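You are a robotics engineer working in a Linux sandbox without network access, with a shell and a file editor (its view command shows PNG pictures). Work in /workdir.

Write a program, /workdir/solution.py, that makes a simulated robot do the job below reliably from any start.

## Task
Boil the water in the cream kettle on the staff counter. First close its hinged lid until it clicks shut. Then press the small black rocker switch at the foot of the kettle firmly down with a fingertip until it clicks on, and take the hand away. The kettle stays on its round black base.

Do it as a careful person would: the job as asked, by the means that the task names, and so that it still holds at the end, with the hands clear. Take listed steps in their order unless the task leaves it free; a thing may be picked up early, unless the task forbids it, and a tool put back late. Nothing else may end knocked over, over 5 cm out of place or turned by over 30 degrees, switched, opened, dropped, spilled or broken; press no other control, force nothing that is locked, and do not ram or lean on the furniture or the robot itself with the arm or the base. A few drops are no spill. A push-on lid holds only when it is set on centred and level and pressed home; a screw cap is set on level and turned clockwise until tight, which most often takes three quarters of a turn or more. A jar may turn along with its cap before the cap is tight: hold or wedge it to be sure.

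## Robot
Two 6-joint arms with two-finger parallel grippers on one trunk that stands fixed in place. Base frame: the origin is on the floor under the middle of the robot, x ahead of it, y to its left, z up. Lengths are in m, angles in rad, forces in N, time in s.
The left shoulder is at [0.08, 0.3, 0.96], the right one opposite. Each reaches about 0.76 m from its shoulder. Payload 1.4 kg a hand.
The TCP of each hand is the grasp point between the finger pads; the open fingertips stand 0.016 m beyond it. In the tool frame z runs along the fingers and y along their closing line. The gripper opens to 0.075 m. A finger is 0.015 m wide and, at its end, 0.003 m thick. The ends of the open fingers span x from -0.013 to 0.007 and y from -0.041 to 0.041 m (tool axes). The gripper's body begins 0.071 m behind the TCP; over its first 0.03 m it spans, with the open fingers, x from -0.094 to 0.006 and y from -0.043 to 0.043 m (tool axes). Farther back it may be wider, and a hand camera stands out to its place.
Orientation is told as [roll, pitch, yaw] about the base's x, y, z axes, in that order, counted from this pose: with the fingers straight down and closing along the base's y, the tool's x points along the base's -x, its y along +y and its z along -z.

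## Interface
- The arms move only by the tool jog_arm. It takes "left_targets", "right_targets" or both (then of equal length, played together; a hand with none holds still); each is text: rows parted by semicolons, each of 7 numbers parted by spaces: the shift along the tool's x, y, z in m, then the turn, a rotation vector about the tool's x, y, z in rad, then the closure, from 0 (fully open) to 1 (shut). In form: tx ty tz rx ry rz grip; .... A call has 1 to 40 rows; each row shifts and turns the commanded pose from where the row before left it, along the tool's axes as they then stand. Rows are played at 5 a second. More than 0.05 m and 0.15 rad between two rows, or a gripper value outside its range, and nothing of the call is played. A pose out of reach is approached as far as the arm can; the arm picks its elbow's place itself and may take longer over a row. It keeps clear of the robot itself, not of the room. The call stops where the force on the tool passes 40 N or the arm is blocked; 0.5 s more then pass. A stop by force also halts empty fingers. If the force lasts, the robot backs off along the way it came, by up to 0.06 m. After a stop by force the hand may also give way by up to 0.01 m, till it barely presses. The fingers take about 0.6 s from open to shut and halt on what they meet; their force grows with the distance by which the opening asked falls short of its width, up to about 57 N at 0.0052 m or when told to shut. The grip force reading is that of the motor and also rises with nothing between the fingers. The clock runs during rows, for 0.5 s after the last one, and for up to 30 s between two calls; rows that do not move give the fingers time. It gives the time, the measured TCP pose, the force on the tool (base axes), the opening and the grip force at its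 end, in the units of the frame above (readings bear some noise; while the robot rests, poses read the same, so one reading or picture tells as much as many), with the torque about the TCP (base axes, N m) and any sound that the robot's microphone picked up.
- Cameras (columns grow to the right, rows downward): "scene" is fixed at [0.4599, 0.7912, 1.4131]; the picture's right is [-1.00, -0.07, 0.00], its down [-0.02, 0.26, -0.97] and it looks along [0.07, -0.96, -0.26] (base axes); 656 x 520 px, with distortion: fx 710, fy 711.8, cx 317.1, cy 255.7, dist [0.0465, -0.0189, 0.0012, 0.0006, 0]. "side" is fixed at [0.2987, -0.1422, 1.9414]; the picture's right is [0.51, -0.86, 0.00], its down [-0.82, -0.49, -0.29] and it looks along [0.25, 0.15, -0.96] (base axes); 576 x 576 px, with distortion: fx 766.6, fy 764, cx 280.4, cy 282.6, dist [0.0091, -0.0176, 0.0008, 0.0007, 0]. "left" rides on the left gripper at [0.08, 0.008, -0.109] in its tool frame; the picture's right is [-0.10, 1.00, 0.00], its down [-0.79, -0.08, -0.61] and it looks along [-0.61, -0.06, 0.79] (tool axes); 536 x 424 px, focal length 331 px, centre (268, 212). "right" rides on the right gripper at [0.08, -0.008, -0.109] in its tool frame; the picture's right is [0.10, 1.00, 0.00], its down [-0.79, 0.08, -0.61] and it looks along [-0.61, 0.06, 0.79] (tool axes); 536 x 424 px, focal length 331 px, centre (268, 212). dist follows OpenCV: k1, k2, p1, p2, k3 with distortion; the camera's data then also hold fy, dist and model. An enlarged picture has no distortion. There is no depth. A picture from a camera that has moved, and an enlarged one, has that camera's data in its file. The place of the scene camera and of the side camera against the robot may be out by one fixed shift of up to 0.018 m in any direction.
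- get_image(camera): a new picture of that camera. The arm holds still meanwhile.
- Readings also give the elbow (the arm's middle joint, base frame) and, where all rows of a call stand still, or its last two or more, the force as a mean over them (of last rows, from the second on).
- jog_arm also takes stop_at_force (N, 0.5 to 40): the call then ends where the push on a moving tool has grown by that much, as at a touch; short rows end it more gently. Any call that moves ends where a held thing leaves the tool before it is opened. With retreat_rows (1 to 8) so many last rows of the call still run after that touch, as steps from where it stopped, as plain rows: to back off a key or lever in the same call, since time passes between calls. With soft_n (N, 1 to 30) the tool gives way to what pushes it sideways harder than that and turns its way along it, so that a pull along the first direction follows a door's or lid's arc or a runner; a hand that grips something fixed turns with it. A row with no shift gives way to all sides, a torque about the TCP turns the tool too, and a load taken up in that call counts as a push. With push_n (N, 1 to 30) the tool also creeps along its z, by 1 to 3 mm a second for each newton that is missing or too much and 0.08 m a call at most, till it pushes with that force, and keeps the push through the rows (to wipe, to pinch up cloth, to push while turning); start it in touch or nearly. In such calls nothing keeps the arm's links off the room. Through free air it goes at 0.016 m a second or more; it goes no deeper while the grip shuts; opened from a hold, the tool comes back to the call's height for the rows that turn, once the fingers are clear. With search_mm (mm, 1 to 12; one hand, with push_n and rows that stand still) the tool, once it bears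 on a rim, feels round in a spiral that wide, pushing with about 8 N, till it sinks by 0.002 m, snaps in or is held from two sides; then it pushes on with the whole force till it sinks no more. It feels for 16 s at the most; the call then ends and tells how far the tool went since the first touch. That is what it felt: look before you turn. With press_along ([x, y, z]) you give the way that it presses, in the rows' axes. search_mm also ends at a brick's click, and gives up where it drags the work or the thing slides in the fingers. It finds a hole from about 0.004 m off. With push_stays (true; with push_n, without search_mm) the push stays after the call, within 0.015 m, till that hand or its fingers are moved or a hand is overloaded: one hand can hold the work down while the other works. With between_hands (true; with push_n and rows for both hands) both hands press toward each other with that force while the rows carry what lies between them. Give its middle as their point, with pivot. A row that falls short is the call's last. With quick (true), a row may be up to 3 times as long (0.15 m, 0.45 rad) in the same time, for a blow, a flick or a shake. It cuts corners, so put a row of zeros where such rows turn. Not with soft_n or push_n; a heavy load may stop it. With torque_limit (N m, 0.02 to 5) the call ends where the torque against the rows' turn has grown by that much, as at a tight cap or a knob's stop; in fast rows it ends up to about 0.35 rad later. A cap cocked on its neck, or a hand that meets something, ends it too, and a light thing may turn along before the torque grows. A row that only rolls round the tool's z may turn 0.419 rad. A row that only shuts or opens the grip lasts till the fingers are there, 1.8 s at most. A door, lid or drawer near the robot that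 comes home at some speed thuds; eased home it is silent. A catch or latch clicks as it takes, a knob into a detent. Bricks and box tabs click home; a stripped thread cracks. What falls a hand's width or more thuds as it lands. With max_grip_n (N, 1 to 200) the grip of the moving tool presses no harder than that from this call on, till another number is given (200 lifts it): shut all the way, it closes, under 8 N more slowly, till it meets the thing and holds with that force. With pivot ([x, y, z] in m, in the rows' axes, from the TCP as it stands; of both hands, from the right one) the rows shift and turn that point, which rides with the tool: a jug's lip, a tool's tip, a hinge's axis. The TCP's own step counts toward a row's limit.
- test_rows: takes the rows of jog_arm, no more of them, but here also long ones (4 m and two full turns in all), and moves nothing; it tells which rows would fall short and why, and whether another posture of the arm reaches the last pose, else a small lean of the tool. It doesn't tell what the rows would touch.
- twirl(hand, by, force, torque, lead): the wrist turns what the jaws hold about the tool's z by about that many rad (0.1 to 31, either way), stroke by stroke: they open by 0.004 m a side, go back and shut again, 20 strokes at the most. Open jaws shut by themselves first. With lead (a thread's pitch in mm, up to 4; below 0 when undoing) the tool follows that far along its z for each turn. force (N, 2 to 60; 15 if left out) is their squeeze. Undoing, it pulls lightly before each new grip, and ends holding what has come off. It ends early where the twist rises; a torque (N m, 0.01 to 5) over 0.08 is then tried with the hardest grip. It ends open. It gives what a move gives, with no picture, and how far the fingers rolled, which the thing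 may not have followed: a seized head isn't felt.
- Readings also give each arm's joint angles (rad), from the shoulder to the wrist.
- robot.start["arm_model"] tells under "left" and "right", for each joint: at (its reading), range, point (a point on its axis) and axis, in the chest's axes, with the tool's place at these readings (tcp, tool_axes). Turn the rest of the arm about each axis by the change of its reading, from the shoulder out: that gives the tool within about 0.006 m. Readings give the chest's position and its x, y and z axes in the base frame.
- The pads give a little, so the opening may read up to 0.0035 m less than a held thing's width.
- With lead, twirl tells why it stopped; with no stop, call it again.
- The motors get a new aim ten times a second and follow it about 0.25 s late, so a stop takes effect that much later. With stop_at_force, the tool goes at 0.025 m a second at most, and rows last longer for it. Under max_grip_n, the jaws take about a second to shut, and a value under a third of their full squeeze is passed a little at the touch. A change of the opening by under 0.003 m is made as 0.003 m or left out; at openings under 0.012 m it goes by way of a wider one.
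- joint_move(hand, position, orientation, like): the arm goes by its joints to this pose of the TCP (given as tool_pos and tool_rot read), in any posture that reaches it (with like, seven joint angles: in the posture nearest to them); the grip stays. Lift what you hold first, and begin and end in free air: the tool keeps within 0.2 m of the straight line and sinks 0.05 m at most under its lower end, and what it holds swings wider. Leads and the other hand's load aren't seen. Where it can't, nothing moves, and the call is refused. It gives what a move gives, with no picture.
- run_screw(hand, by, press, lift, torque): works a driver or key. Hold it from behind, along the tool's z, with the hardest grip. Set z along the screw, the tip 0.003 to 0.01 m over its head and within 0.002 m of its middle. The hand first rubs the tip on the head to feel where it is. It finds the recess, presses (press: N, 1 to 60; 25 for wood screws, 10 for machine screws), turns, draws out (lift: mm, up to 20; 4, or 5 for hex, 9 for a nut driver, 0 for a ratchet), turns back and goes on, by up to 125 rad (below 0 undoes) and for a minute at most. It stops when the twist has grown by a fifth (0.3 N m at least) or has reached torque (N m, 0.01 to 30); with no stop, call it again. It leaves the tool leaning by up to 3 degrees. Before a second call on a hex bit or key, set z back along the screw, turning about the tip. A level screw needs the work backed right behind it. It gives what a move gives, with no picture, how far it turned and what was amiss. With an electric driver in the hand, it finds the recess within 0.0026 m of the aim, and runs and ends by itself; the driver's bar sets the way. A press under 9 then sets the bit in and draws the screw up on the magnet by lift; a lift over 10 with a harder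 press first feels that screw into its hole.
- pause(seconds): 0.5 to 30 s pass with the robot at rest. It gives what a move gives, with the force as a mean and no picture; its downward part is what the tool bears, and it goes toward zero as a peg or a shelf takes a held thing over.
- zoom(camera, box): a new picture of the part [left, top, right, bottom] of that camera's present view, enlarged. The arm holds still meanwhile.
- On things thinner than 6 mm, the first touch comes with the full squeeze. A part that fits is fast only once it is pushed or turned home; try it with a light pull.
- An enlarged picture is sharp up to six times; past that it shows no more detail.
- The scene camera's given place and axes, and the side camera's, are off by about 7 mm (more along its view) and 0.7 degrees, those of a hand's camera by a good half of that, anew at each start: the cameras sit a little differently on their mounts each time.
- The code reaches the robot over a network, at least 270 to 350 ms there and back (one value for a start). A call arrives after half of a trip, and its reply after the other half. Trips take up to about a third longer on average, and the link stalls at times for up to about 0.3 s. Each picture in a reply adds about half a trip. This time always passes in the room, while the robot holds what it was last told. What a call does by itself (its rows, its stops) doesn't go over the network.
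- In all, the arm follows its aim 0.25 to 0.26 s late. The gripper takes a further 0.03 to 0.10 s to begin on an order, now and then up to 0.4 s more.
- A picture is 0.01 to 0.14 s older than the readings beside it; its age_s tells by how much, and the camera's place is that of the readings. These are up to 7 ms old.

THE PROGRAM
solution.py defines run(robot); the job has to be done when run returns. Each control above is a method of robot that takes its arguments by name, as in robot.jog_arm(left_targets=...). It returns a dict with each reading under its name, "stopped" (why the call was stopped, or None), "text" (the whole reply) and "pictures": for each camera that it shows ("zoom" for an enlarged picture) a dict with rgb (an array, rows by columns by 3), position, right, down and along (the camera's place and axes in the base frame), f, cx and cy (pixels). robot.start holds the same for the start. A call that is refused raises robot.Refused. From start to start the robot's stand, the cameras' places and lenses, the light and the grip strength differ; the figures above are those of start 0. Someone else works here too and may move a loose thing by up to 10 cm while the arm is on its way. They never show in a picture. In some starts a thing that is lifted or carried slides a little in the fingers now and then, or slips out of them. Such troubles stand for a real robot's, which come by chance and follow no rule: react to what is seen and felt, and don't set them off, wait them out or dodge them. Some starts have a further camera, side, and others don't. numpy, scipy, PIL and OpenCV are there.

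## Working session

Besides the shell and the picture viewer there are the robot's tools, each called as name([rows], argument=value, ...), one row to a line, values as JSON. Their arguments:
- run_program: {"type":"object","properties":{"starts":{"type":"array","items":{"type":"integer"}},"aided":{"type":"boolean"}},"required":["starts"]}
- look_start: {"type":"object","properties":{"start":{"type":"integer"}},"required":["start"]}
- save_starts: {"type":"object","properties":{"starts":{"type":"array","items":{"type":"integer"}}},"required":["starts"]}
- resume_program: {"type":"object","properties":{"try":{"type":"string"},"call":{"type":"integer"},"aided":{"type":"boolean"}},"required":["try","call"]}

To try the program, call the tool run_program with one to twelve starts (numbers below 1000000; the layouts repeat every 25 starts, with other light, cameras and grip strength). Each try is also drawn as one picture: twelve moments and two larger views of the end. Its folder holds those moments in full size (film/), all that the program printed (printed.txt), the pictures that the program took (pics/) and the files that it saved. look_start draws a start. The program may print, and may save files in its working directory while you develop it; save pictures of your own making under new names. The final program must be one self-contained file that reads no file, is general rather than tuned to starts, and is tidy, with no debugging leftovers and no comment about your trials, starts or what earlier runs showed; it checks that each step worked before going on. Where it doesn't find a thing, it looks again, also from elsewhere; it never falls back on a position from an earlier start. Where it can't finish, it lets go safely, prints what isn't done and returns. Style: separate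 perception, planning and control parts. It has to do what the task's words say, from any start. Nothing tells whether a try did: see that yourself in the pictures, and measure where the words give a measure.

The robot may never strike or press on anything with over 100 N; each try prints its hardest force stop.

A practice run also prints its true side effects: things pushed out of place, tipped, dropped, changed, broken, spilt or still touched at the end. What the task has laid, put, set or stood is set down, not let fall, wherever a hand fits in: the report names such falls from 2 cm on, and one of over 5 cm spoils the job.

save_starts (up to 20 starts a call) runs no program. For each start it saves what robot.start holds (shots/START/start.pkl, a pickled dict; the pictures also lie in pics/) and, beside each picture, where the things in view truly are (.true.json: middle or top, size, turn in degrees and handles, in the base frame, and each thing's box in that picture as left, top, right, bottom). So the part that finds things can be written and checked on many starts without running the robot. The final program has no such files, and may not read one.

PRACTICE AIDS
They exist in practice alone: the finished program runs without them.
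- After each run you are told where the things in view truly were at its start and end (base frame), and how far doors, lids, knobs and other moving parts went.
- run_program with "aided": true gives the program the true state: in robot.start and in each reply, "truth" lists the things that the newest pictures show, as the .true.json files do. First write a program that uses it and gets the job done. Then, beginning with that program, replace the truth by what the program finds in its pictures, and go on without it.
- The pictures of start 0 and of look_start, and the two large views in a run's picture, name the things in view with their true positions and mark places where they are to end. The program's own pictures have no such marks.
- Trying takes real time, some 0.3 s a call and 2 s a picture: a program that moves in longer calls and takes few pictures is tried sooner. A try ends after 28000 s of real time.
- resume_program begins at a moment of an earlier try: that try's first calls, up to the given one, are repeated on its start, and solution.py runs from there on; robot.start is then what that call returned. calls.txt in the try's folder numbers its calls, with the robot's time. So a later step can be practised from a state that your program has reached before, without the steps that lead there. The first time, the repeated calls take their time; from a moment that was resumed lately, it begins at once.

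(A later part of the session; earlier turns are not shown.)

run_program(starts=[18,19,20,21], aided=true)

```text
start 18: the program ran to its end; ended at 142 s after 110 calls; force stops 0; side effects: none; picture: runs/012_start18/film.png
truly, at the start (base frame, m): kettle lid middle [0.691, -0.053, 1.132], turned to 81.8 degrees (shut 0.0, open 82.0); kettle switch middle [0.593, -0.055, 0.898], turned to -0.0 degrees (shut 0.0, open 14.0); mug middle [0.72, -0.35, 0.907], turned -155.0 degrees; microwave timer dial middle [0.74, 0.377, 0.957], turned to 0.0 degrees (shut 0.0, open 300.0); mug middle [0.72, -0.5, 0.907], turned -129.0 degrees; microwave power dial middle [0.74, 0.377, 1.054], turned to 180.0 degrees (shut 0.0, open 180.0); kettle middle [0.69, -0.031, 0.974], turned -90.0 degrees; kettle base middle [0.69, 0.0, 0.871], turned -90.0 degrees; spoon drawer middle [0.718, 0.55, 0.718], slid to 0.0 (shut 0.0, open 0.36)
truly, at the end (base frame, m): kettle lid middle [0.691, -0.003, 1.075], turned to -0.0 degrees (shut 0.0, open 82.0); kettle switch middle [0.595, -0.055, 0.889], turned to 14.0 degrees (shut 0.0, open 14.0); kettle middle [0.69, -0.031, 0.974], turned -90.0 degrees; kettle base middle [0.69, 0.0, 0.871], turned -90.0 degrees; microwave power dial middle [0.74, 0.377, 1.054], turned to 180.0 degrees (shut 0.0, open 180.0); mug middle [0.72, -0.35, 0.907], turned -155.0 degrees; microwave timer dial middle [0.74, 0.377, 0.957], turned to 0.0 degrees (shut 0.0, open 300.0)
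truly, parts that move: kettle lid turns from 0 (shut) to 82 (open) degrees: 81.8 at the start, -0 to 81.8 on the way, -0 at the end; kettle switch turns from 0 (shut) to 14 (open) degrees: -0 at the start, -0 to 14 on the way, 14 at the end; microwave timer dial turns from 0 (shut) to 300 (open) degrees: 0 at the start, 0 to 0 on the way, 0 at the end; microwave power dial turns from 0 (shut) to 180 (open) degrees: 180 at the start, 180 to 180 on the way, 180 at the end; spoon drawer slides from 0 (shut) to 360 (open) mm: 0 at the start, 0 to 0 on the way, 0 at the end
While trying to swing the lid down, the kettle didn't show where it had been; looking again.
While trying to press the lid shut, the kettle didn't show where it had been; looking again.
While trying to switch the kettle on, the kettle didn't show where it had been; looking again.
Done: the lid is latched, the kettle is switched on and the hands are clear.

INJ [0.07  0.006 0.   ] 3 | swing r-5 MOVED FAIL-follow | swing r15 
INJ [0.005 0.03  0.   ] 3 | latch l20 MOVED | latch l15 [ 24.2  17.8 225.8] 12.0N c1 [ 27.3  20.4 222.4] 
INJ [-0.095 -0.032  0.   ] 0 | switch r48 MOVED FAIL-follow | switch r48 sw[111.6  -0.4  40.9] 7.5N c1 sw[111.9   0.6  30.2] t 140.4

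start 19: the program ran to its end; ended at 138 s after 109 calls; force stops 0; side effects: none; picture: runs/012_start19/film.png
truly, at the start (base frame, m): kettle lid middle [0.691, -0.053, 1.132], turned to 81.8 degrees (shut 0.0, open 82.0); kettle switch middle [0.593, -0.055, 0.898], turned to -0.0 degrees (shut 0.0, open 14.0); mug middle [0.72, -0.35, 0.907], turned -155.0 degrees; microwave timer dial middle [0.74, 0.377, 0.957], turned to 0.0 degrees (shut 0.0, open 300.0); mug middle [0.72, -0.5, 0.907], turned -129.0 degrees; microwave power dial middle [0.74, 0.377, 1.054], turned to 180.0 degrees (shut 0.0, open 180.0); kettle middle [0.69, -0.031, 0.974], turned -90.0 degrees; kettle base middle [0.69, 0.0, 0.871], turned -90.0 degrees; spoon drawer middle [0.718, 0.55, 0.718], slid to 0.0 (shut 0.0, open 0.36)
truly, at the end (base frame, m): kettle lid middle [0.691, -0.003, 1.075], turned to -0.0 degrees (shut 0.0, open 82.0); kettle switch middle [0.595, -0.055, 0.889], turned to 14.0 degrees (shut 0.0, open 14.0); kettle middle [0.69, -0.031, 0.974], turned -90.0 degrees; kettle base middle [0.69, 0.0, 0.871], turned -90.0 degrees; microwave power dial middle [0.74, 0.377, 1.054], turned to 180.0 degrees (shut 0.0, open 180.0); mug middle [0.72, -0.35, 0.907], turned -155.0 degrees; microwave timer dial middle [0.74, 0.377, 0.957], turned to 0.0 degrees (shut 0.0, open 300.0)
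truly, parts that move: kettle lid turns from 0 (shut) to 82 (open) degrees: 81.8 at the start, -0 to 81.8 on the way, -0 at the end; kettle switch turns from 0 (shut) to 14 (open) degrees: -0 at the start, -0 to 14 on the way, 14 at the end; microwave timer dial turns from 0 (shut) to 300 (open) degrees: 0 at the start, 0 to 0 on the way, 0 at the end; microwave power dial turns from 0 (shut) to 180 (open) degrees: 180 at the start, 180 to 180 on the way, 180 at the end; spoon drawer slides from 0 (shut) to 360 (open) mm: 0 at the start, 0 to 0 on the way, 0 at the end
While trying to swing the lid down, the kettle didn't show where it had been; looking again.
While trying to press the lid shut, the kettle didn't show where it had been; looking again.
While trying to switch the kettle on, the kettle didn't show where it had been; looking again.
Done: the lid is latched, the kettle is switched on and the hands are clear.

INJ [-0.004 -0.02   0.   ] 2 | swing r15 MOVED | swing r15 
INJ [-0.011 -0.028  0.   ] 3 | latch r15 MOVED | latch l15 [ 24.5  19.6 226.3] 12.0N c1 [ 28.6  19.1 221. ] 
INJ [0.024 0.018 0.   ] 0 | switch r48 MOVED | switch r48 sw[109.    0.4  40.8] 6.0N c1 sw[112.7  -0.   30.8] t 136.3

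start 20: the program ran to its end; ended at 153 s after 121 calls; force stops 1, the hardest at 40 N; side effects: none; picture: runs/012_start20/film.png
truly, at the start (base frame, m): kettle lid middle [0.691, -0.053, 1.132], turned to 81.8 degrees (shut 0.0, open 82.0); kettle switch middle [0.593, -0.055, 0.898], turned to -0.0 degrees (shut 0.0, open 14.0); mug middle [0.72, -0.35, 0.907], turned -155.0 degrees; microwave timer dial middle [0.74, 0.377, 0.957], turned to 0.0 degrees (shut 0.0, open 300.0); mug middle [0.72, -0.5, 0.907], turned -129.0 degrees; microwave power dial middle [0.74, 0.377, 1.054], turned to 180.0 degrees (shut 0.0, open 180.0); kettle middle [0.69, -0.031, 0.974], turned -90.0 degrees; kettle base middle [0.69, 0.0, 0.871], turned -90.0 degrees; spoon drawer middle [0.718, 0.55, 0.718], slid to 0.0 (shut 0.0, open 0.36)
truly, at the end (base frame, m): kettle lid middle [0.691, -0.003, 1.075], turned to -0.0 degrees (shut 0.0, open 82.0); kettle switch middle [0.595, -0.055, 0.889], turned to 14.0 degrees (shut 0.0, open 14.0); kettle middle [0.69, -0.031, 0.974], turned -90.0 degrees; kettle base middle [0.69, 0.0, 0.871], turned -90.0 degrees; mug middle [0.72, -0.35, 0.907], turned -155.0 degrees; microwave power dial middle [0.74, 0.377, 1.054], turned to 180.0 degrees (shut 0.0, open 180.0); microwave timer dial middle [0.74, 0.377, 0.957], turned to 0.0 degrees (shut 0.0, open 300.0)
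truly, parts that move: kettle lid turns from 0 (shut) to 82 (open) degrees: 81.8 at the start, -0 to 81.8 on the way, -0 at the end; kettle switch turns from 0 (shut) to 14 (open) degrees: -0 at the start, -0 to 14 on the way, 14 at the end; microwave timer dial turns from 0 (shut) to 300 (open) degrees: 0 at the start, 0 to 0 on the way, 0 at the end; microwave power dial turns from 0 (shut) to 180 (open) degrees: 180 at the start, 180 to 180 on the way, 180 at the end; spoon drawer slides from 0 (shut) to 360 (open) mm: 0 at the start, 0 to 0 on the way, 0 at the end
While trying to swing the lid down, the kettle didn't show where it had been; looking again.
While trying to press the lid shut, the kettle didn't show where it had been; looking again.
While trying to press the lid shut, the kettle didn't show where it had been; looking again.
While trying to switch the kettle on, the kettle didn't show where it had been; looking again.
While trying to switch the kettle on, the right arm stopped: stopped in row 2 (right hand): the force on the tool passed its limit at 40 N (the readings are from after the stop); the commanded pose is now the measured one; looking again.
Done: the lid is latched, the kettle is switched on and the hands are clear.

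INJ [0.005 0.011 0.   ] 0 | swing r10 MOVED | swing r15 
INJ [0.057 0.04  0.   ] -3 | latch l5 MOVED FAIL-follow | latch l15 FAIL-refine | latch l15 [ 25.4  19.  224.2] 6.0N c1 [ 26.1  19.9 219.5] 
INJ [0.035 0.061 0.   ] 1 | switch r40 MOVED | switch r48 sw[111.    0.7  40.1] t 151.8

start 21: the program ran to its end; ended at 142 s after 110 calls; force stops 0; side effects: none; picture: runs/012_start21/film.png
truly, at the start (base frame, m): kettle lid middle [0.691, -0.053, 1.132], turned to 81.8 degrees (shut 0.0, open 82.0); kettle switch middle [0.593, -0.055, 0.898], turned to -0.0 degrees (shut 0.0, open 14.0); mug middle [0.72, -0.35, 0.907], turned -155.0 degrees; mug middle [0.72, -0.5, 0.907], turned -129.0 degrees; kettle middle [0.69, -0.031, 0.974], turned -90.0 degrees; kettle base middle [0.69, 0.0, 0.871], turned -90.0 degrees; spoon drawer middle [0.718, 0.55, 0.718], slid to 0.0 (shut 0.0, open 0.36)
truly, at the end (base frame, m): kettle lid middle [0.691, -0.003, 1.075], turned to -0.0 degrees (shut 0.0, open 82.0); kettle switch middle [0.595, -0.055, 0.889], turned to 14.0 degrees (shut 0.0, open 14.0); kettle middle [0.69, -0.031, 0.974], turned -90.0 degrees; kettle base middle [0.69, 0.0, 0.871], turned -90.0 degrees; microwave timer dial middle [0.74, 0.377, 0.957], turned to 0.0 degrees (shut 0.0, open 300.0); mug middle [0.72, -0.35, 0.907], turned -155.0 degrees
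truly, parts that move: kettle lid turns from 0 (shut) to 82 (open) degrees: 81.8 at the start, -0 to 81.8 on the way, -0 at the end; kettle switch turns from 0 (shut) to 14 (open) degrees: -0 at the start, -0 to 14 on the way, 14 at the end; spoon drawer slides from 0 (shut) to 360 (open) mm: 0 at the start, 0 to 0 on the way, 0 at the end; microwave timer dial turns from 0 (shut) to 300 (open) degrees: 0 at the start, 0 to 0 on the way, 0 at the end; microwave power dial turns from 0 (shut) to 180 (open) degrees: 180 at the start, 180 to 180 on the way, 180 at the end
While trying to swing the lid down, the kettle didn't show where it had been; looking again.
While trying to press the lid shut, the kettle didn't show where it had been; looking again.
While trying to switch the kettle on, the kettle didn't show where it had been; looking again.
Done: the lid is latched, the kettle is switched on and the hands are clear.

INJ [-0.1 -0.   0. ] 2 | swing r15 MOVED FAIL-follow | swing r15 
INJ [0.007 0.01  0.   ] -2 | latch l15 MOVED | latch l15 [ 24.7  19.9 227.2] 12.0N c1 [ 28.3  19.5 226.6] 
INJ [-0.094 -0.035  0.   ] 5 | switch r48 MOVED FAIL-follow | switch r48 sw[110.1   0.9  42.6] 10.5N c1 sw[110.8  -0.   33.2] t 140.6
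```

```bash
cd /workdir && ls && wc -l src/* dev/* && cat build.sh && cat runs/012_start20/trace.txt | head -150
```

```text
build.sh
dev
pics
runs
shots
solution.py
src
start0
summ.py
  183 src/1_shapes.py
  341 src/2_perception.py
  147 src/3_planning.py
  101 src/4_control.py
  140 src/5_job.py
   94 dev/cal.py
   36 dev/calhand.py
   65 dev/calket.py
    8 dev/ed.py
   41 dev/head.py
   75 dev/head2.py
   66 dev/hooks.py
    7 dev/inj_a.py
   23 dev/inj_b.py
   28 dev/kin.py
   20 dev/kinonly.py
   29 dev/lib.py
   10 dev/mont.py
   13 dev/stats.py
   13 dev/t1.py
   19 dev/t2.py
   12 dev/t3.py
   16 dev/t4.py
   12 dev/t5.py
   23 dev/t6.py
   20 dev/t7.py
 1542 total
#!/bin/bash
cd /workdir; cat src/[0-9]*.py > solution.py
for f in "$@"; do cat dev/$f.py >> solution.py; done
python3 -c "import ast;ast.parse(open('solution.py').read())" && python3 -B -c "import solution" && wc -l solution.py
     move right 3.2 [ 401.6 -140.9 1061.1] [1.3, -0.5, -1.9] 
     move left 6.2 [ 403.9  140.5 1061.6] [3.2, -2.4, 1.9] 
   search right f331 True 212/223 s0.9 [0.685 0.017 0.877] [91.4 81.8 -0.5] [-0.  0.  0.] [ 0.1  1.6 -0.1] glow 3 tip [-153.1  290.   180.4] true 81.8 -0.0
     move right 8.8 [-124.7  256.7  206.4] [-5.4, -4.5, -6.2] 
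   follow right f331 True 231/244 s0.8 [0.683 0.013 0.871] [91.2 82.2 -0.6] [-0.  0. -0.] [0.4 2.3 0. ] glow 3 tip [-122.7  256.1  212.1] true 81.8 -0.0
   follow right f439 True 296/317 s0.5 [0.681 0.012 0.869] [91.3 81.5 -0.2] [-1.  0. -1.] [ 0.5  2.7 -0.1] glow 5 tip [-121.9  256.   213.8] true 81.8 -0.0
     move left 11.3 [123.9 253.5 209.5] [-5.1, 3.1, -5.6] 
   follow left f331 True 267/298 s2.2 [ 0.694 -0.012  0.865] [88.1 81.7  0.6] [ 1.  1. -5.] [ 2.4 -2.8 -0.3] glow 3 tip [125.6 273.5 222.3] true 81.8 -0.0
   follow left f441 True 358/397 s0.3 [ 0.694 -0.012  0.865] [88.2 82.5  1.1] [ 1.  1. -5.] [ 2.5 -2.9 -0.3] glow 3 tip [126.7 273.5 222.1] true 81.8 -0.0
INJ [0.005 0.011 0.   ]
swing_route ('right', 25, 10)
     move right 15.1 [-143.8  122.3  303. ] [3.8, 1.5, 4.8] 
   stayed left False 214/250 11.6 [ -4.5 -10.6  -0.1] 0.2
     move right 17.5 [-148.4  127.8  320. ] [-0.3, 0.7, -2.4] 
     move right 19.4 [-195.1  216.2  337.6] [1.2, 0.4, 0.6] 
     move right 21.9 [-140.   249.2  203.3] [-6.9, -3.9, -6.9] 
   !! perform the kettle didn't show where it had been
     move right 23.0 [-139.7  249.6  203.6] [-4.2, -1.3, -2.5] 
   follow right f331 True 234/243 s0.6 [ 0.693 -0.012  0.864] [87.9 81.3  1.2] [-0. -3.  2.] [2.6 3.1 2.7] glow 3 tip [-130.1  243.4  204.5] true 81.8 -0.0
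   follow right f429 True 294/310 s0.1 [ 0.693 -0.012  0.864] [87.9 81.4  1.6] [-0. -3.  2.] [2.5 3.1 2.7] glow 4 tip [-130.3  243.3  204.5] true 81.8 -0.0
     move left 25.3 [109.5 257.5 217.5] [-5.8, 3.8, -6.5] 
   follow left f331 True 268/316 s0.4 [ 0.694 -0.013  0.864] [87.9 82.3  1.1] [ 2.  2. -5.] [ 2.6 -2.8 -0.1] glow 3 tip [111.5 258.8 217.1] true 81.8 -0.0
   follow left f421 True 345/399 s0.2 [ 0.693 -0.013  0.865] [88.  82.6  1.5] [ 2.  2. -5.] [ 2.6 -2.9 -0.1] glow 3 tip [111.7 258.4 216.6] true 81.8 -0.0
swing_route ('right', 24, 15)
     move right 28.8 [-144.3  118.6  298.2] [1.1, 0.9, 1.6] 
   stayed left True 225/264 0.4 [-0.2  0.3  0. ] 0.2
   refine right f331 True 98/113 s0.9 [ 0.694 -0.012  0.866] [88.2 81.9  1.4] [ 1. -4.  0.] [2.7 3.8 2.6] glow 0 tip [-146.7  121.9  293.7] true 81.8 -0.0
     move right 32.3 [-99.3  29.9 298.2] [-10.3, -3.8, -6.6] 
   stayed left True 224/264 1.0 [-0.9  0.4 -0. ] 0.1
   refine right f331 True 98/121 s1.0 [ 0.692 -0.009  0.866] [88.6 81.1  1.4] [ 1. -5.  1.] [2.7 3.8 2.2] glow 0 tip [-102.6   27.4  297.4] true 81.8 -0.0
     move right 38.7 [  5.1  28.2 239. ] [1.1, 0.1, 0.3] 
     move right 40.5 [ -2.2  39.1 278.4] [-9.4, -5.4, -6.0] 
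     move right 42.4 [-42.1 129.  281.5] [5.7, 3.1, 3.9] 
     move right 44.6 [-138.8  253.5  199.4] [4.7, 2.0, 3.9] 
     move right 45.7 [-138.8  253.5  199.3] [3.0, 2.1, 2.1] 
   follow right f331 True 241/265 s1.3 [ 0.69  -0.009  0.868] [89.   3.   1.7] [ 1. -5. -0.] [1.8 2.8 1.6] glow 3 tip [-134.   251.7  201.1] true 2.8 0.0
   follow right f554 True 384/434 s0.3 [ 0.69  -0.01   0.867] [89.   2.6  3. ] [ 1. -5. -1.] [1.9 3.  1.6] glow 4 tip [-133.5  251.3  201.4] true 2.8 0.0
     move left 48.0 [113.8 257.4 216.6] [-1.9, 1.4, -2.9] 
   follow left f331 True 251/292 s0.3 [ 0.69  -0.01   0.867] [89.   3.6  0.9] [  4.  -1. -10.] [ 2.2 -2.9 -0.8] glow 2 tip [112.9 258.6 216.8] true 2.8 0.0
   follow left f525 True 398/471 s0.5 [ 0.689 -0.009  0.867] [89.   3.7  0.5] [ 3. -1. -9.] [ 2.2 -2.8 -0.8] glow 3 tip [112.7 257.3 216.4] true 2.8 0.0
INJ [0.057 0.04  0.   ]
latch_route ('left', -21, 5)
     move left 52.0 [ 48.7 100.4 262.9] [-6.2, 1.6, -1.9] 
   stayed right False 64/212 31.6 [-19.4 -24.7  -0.1] -2.0
     move left 54.4 [ 50.6 107.2 286.2] [-2.1, 0.7, -4.0] 
     move left 56.2 [ 80.5 203.7 304. ] [5.5, -2.3, 2.8] 
     move left 58.9 [ 75.5 273.7 221.4] [-6.8, 3.9, -6.4] 
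   !! perform the kettle didn't show where it had been
     move right 60.3 [-158.2  243.4  208.9] [-6.4, -4.1, -6.8] 
   follow right f331 False 96/263 s1.1 [0.733 0.007 0.85 ] [75.1  9.4  2.8] [ 0. -5. -1.] [1.7 3.  1.5] glow 2 tip [-158.2  243.4  208.9] true 2.8 0.0
   search right f331 True 286/310 s0.5 [ 0.687 -0.007  0.866] [89.2  2.1 -0.1] [ 1. -5. -1.] [1.9 3.1 1.6] glow 5 tip [-103.6  194.7  210. ] true 2.8 0.0
   follow right f482 True 386/438 s0.2 [ 0.687 -0.008  0.866] [89.3  2.3 -0.2] [ 0. -5. -1.] [2.  3.3 1.6] glow 6 tip [-103.2  194.7  210.2] true 2.8 0.0
     move left 64.2 [116.6 256.6 218.2] [2.6, -0.1, 2.1] 
   follow left f331 True 252/297 s0.4 [ 0.689 -0.009  0.866] [88.9  3.2 -0.2] [  4.  -2. -10.] [ 2.2 -2.7 -0.8] glow 2 tip [116.9 260.  217.8] true 2.8 0.0
   follow left f531 True 400/469 s0.4 [ 0.688 -0.009  0.866] [89.   3.7  0.2] [ 4. -1. -9.] [ 2.2 -2.6 -0.8] glow 3 tip [117.  259.  217.2] true 2.8 0.0
latch_route ('left', -26, 15)
     move left 68.0 [ 60.7  98.8 268.1] [-1.3, 0.2, 0.7] 
   stayed right True 257/272 0.2 [-0.1 -0.1 -0. ] -0.1
   refine left f331 False 48/106 s1.4 [ 0.692 -0.009  0.865] [89.6  4.7  0.1] [ 1. -4. -7.] [ 2.3 -3.2 -1.6] glow 0 tip [ 60.7  98.8 268.1] true 2.8 0.0
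     move left 71.0 [ 63.3 103.3 286.8] [-1.6, -0.2, -4.4] 
     move left 72.8 [105.4 193.7 313.3] [3.0, -2.5, 2.6] 
     move left 75.1 [114.4 258.3 221.5] [-4.9, 3.5, -5.1] 
   !! perform the kettle didn't show where it had been
     move right 76.5 [-137.2  257.5  201.9] [5.2, 2.8, 4.0] 
   follow right f331 True 220/248 s0.2 [ 0.69  -0.012  0.866] [88.5  2.5  0.3] [ 0. -5. -0.] [2.  3.2 1.9] glow 3 tip [-135.7  258.7  202. ] true 2.8 0.0
   follow right f563 True 353/403 s0.2 [ 0.69  -0.012  0.866] [88.7  2.3  0.8] [ 0. -5. -0.] [2.  3.2 1.9] glow 3 tip [-135.2  259.1  202. ] true 2.8 0.0
     move left 78.8 [112.3 258.6 221.9] [-4.4, 3.1, -5.2] 
   follow left f331 True 250/295 s0.3 [ 0.69  -0.011  0.866] [88.9  3.5  0.3] [ 4. -2. -9.] [ 2.4 -2.8 -0.8] glow 3 tip [110.7 257.5 222.1] true 2.8 0.0
   follow left f521 True 408/470 s0.5 [ 0.689 -0.01   0.866] [89.   3.7  0.2] [ 4. -2. -8.] [ 2.3 -2.7 -0.8] glow 2 tip [110.6 256.  221.6] true 2.8 0.0
latch_route ('left', -26, 15)
     move left 82.5 [ 60.9  99.1 270.7] [-6.9, 1.8, -2.7] 
   stayed right True 192/208 0.4 [ 0.3 -0.  -0. ] -0.1
   refine left f331 True 60/99 s1.3 [ 0.693 -0.01   0.866] [89.5  2.9  0.2] [-1. -4. -6.] [ 2.5 -3.2 -1.4] glow 0 tip [ 58.3 101.1 275.9] true 2.8 0.0
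     move left 85.8 [ 26.   22.5 250.5] [-8.5, 3.8, -3.9] 
   stayed right True 193/209 0.7 [-0.4  0.1  0. ] -0.4
   refine left f331 True 175/179 s0.4 [ 0.694 -0.01   0.865] [89.4  2.5  0.1] [-1. -4. -6.] [ 2.3 -3.1 -1.5] glow 0 tip [ 25.3  22.3 251.1] true 2.8 0.0
     move left 88.1 [ 24.6  22.2 248.5] [6.9, -3.4, 3.6] 
     move left 89.1 [ 25.2  21.9 234.2] [3.4, -0.6, 1.5] 
     move left 90.2 [ 25.   21.5 227.1] [3.3, -1.9, 2.2] 
     move left 91.2 [ 25.4  19.  224.2] [7.4, -3.4, 2.7] 
   stayed right True 195/211 0.5 [-0.3  0.   0. ] -0.2
    F [-0.  -0.2 -2. ]
     move left 93.4 [ 24.8  20.  222.9] [9.8, -3.9, 5.0] 
    F [-0.  -0.3 -4. ]
     move left 95.2 [ 25.   20.3 220.5] [-5.0, 2.5, 2.0] 
    F [-0.  -0.5 -6. ]
     move left 96.8 [ 24.7  21.5 216.8] [2.0, 1.0, 5.2] click
     move left 98.9 [ 26.1  19.9 219.5] [-1.8, 1.3, -1.8] 
     move left 100.7 [ 30.6  29.2 239.4] [-1.4, 0.3, -3.1] 
     move left 102.5 [ 73.2 124.6 257.5] [2.2, -2.2, 1.8] 
     move left 104.9 [109.5 253.8 222.6] [-7.2, 2.5, -4.6] 
     move right 105.9 [-138.2  258.1  201.4] [-4.0, -0.4, -2.1] 
   follow right f331 True 245/297 s0.2 [ 0.693 -0.01   0.866] [89.3  0.1  0.5] [-2. -9.  3.] [1.6 3.1 1.4] glow 4 tip [-138.   256.9  201.3] true -0.0 0.0
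   follow right f568 True 406/479 s0.3 [ 0.693 -0.01   0.865] [89.4 -0.2  1.6] [-3. -9.  2.] [1.6 3.2 1.3] glow 4 tip [-137.7  257.2  201.9] true -0.0 0.0
     move left 108.3 [109.1 254.1 223.2] [-3.4, 1.8, -3.3] 
   follow left f331 True 262/318 s0.6 [ 0.694 -0.01   0.865] [89.5  0.2  0.2] [-0. -5. -6.] [ 1.9 -2.6 -1.2] glow 2 tip [112.  255.4 221.9] true -0.0 0.0
   follow left f527 True 416/475 s0.4 [ 0.694 -0.01   0.865] [89.6  0.5  0. ] [-1. -5. -5.] [ 1.9 -2.6 -1.2] glow 3 tip [112.  254.6 221.3] true -0.0 0.0
INJ [0.035 0.061 0.   ]
switch_route ('right', 28, 40)
     move right 111.9 sw[194.7  -1.5 122.9] [-7.9, -5.5, -3.2] 
   stayed left False 31/278 16.1 [-10.   12.5  -0. ] 0.5
     move right 114.3 [-97.  176.6 140.3] [0.2, 0.3, -2.4] 
     move right 116.2 [-142.5  266.   158.4] [7.1, 2.8, 3.4] 
     move right 117.8 [-141.3  247.9  205.9] [-9.4, -4.1, -8.6] 
   !! perform the kettle didn't show where it had been
     move right 118.9 [-141.6  247.7  206.1] [-4.6, -1.6, -4.3] 
   follow right f331 True 313/348 s1.8 [ 0.698 -0.006  0.871] [89.6 -0.6  1.6] [ -3. -10.   3.] [1.5 2.1 1. ] glow 5 tip [-87.5 211.9 201.3] true -0.0 0.0
   follow right f492 True 422/496 s0.4 [ 0.698 -0.006  0.872] [89.8 -0.5  1.9] [ -3. -10.   4.] [1.5 2.  1. ] glow 6 tip [-87.  212.4 200.6] true -0.0 0.0
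     move left 121.3 [108.  254.2 220.5] [-6.1, 1.8, -4.9] 
   follow left f331 True 261/316 s0.8 [ 0.698 -0.008  0.87 ] [89.9  0.6  1.3] [-1. -4. -7.] [ 1.8 -3.2 -1.2] glow 3 tip [110.8 252.8 225.4] true -0.0 0.0
   follow left f523 True 413/473 s0.4 [ 0.697 -0.008  0.869] [90.   0.7  0.7] [-2. -4. -7.] [ 1.8 -3.  -1.4] glow 4 tip [110.9 251.8 225.8] true -0.0 0.0
switch_route ('right', 25, 48)
     move right 124.2 sw[190.1  -8.3 128.5] [0.9, -0.3, 2.8] 
   stayed left True 235/271 0.3 [ 0.3  0.1 -0.2] 0.0
   refine right f331 True 294/320 s0.5 [ 0.697 -0.008  0.869] [89.8  0.7  0.8] [ -2. -11.   5.] [1.4 2.2 0.8] glow 4 tip sw[188.7  -7.9 129.8] true -0.0 0.0
     move right 127.8 sw[110.4  -0.4  62.5] [-8.7, -3.4, -2.7] 
   stayed left True 203/271 1.0 [ 1.   0.1 -0.1] 0.1
   refine right f331 True 317/348 s0.9 [ 0.696 -0.008  0.868] [89.9  0.7 -1.6] [ -5. -11.   4.] [1.5 2.5 0.9] glow 6 tip sw[109.2   0.6  64.5] true -0.0 0.0
     move right 130.1 sw[111.    0.7  56.9] [4.0, 1.0, 1.6] 
     move right 131.1 sw[111.4   0.5  50.7] [2.9, 0.5, 1.7] 
     move right 132.2 sw[108.7  -0.2  50.4] [1.6, 0.5, 3.4] 
     move right 133.2 sw[111.    0.7  40.1] [4.6, 3.6, 3.2] 
   stayed left True 211/273 0.8 [ 0.8  0.1 -0.1] -0.1
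    F [ 0.8  0.5 -1.5]
     move right 135.0 sw[110.8  -0.4  39.5] [3.7, 2.8, 4.4] 
    F [ 1.7  1.  -3. ]
     move right 136.3 sw[110.8   0.2  38.8] [1.7, 0.1, 4.9] 
    F [ 2.5  1.5 -4.5]
     move right 137.5 sw[110.8  -0.8  37.7] [-6.2, -4.5, 3.8] 
    F [ 3.4  1.9 -6. ]
     move right 138.8 sw[110.9  -0.3  35.1] [0.2, 0.3, 4.7] 
    F [ 3.5  2.  -7.5]
   !! move the right arm stopped: stopped in row 2 (right hand): the force on the tool passed its limit at 40 N (the readings are from after the stop); the commanded pose is now the measured one
   !! press the right arm stopped: stopped in row 2 (right hand): the force on the tool passed its limit at 40 N (the readings are from after the stop); the commanded pose is now the measured one
     move right 141.8 sw[121.8  -1.5  51.4] [6.3, 3.0, -0.4] 
     move right 143.6 sw[137.3  -2.3  77.1] [-5.3, -2.4, -3.3] 
     move right 145.5 sw[235.2 -12.   94.7] [4.5, 2.9, 1.7] 
     move right 147.3 [-130.9  247.6  202.4] [-5.2, -0.8, -5.3] 
   !! perform the right arm stopped: stopped in row 2 (right hand): the force on the tool passed its limit at 40 N (the readings are from after the stop); the commanded pose is now the measured one
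     move right 149.4 [-130.9  246.9  202. ] [2.5, 2.2, 1.6] 
   follow right f331 True 234/294 s0.5 [ 0.696 -0.008  0.868] [89.9 -0.2 -1.7] [ -4. -11.   4.] [1.3 2.8 1. ] glow 29 tip [-131.2  248.2  202. ] true -0.0 14.0
   follow right f556 True 365/444 s0.3 [ 0.696 -0.008  0.868] [90.   0.2 -1.6] [ -4. -11.   3.] [1.3 2.9 1. ] glow 58 tip [-131.   248.9  202.3] true -0.0 14.0
     move left 151.8 [110.4 252.3 219. ] [4.7, -1.7, 2.7] 
   follow left f331 True 236/305 s0.2 [ 0.697 -0.008  0.868] [89.9  0.7 -1.7] [-1. -4. -7.] [ 1.7 -2.8 -1.3] glow 22 tip [111.1 252.9 219.3] true -0.0 14.0
   follow left f525 True 418/472 s1.4 [ 0.696 -0.007  0.868] [90.   0.5 14.2] [-1. -4. -6.] [ 1.8 -2.7 -1.5] glow 46 tip [111.  251.6 219.2] true -0.0 14.0
```

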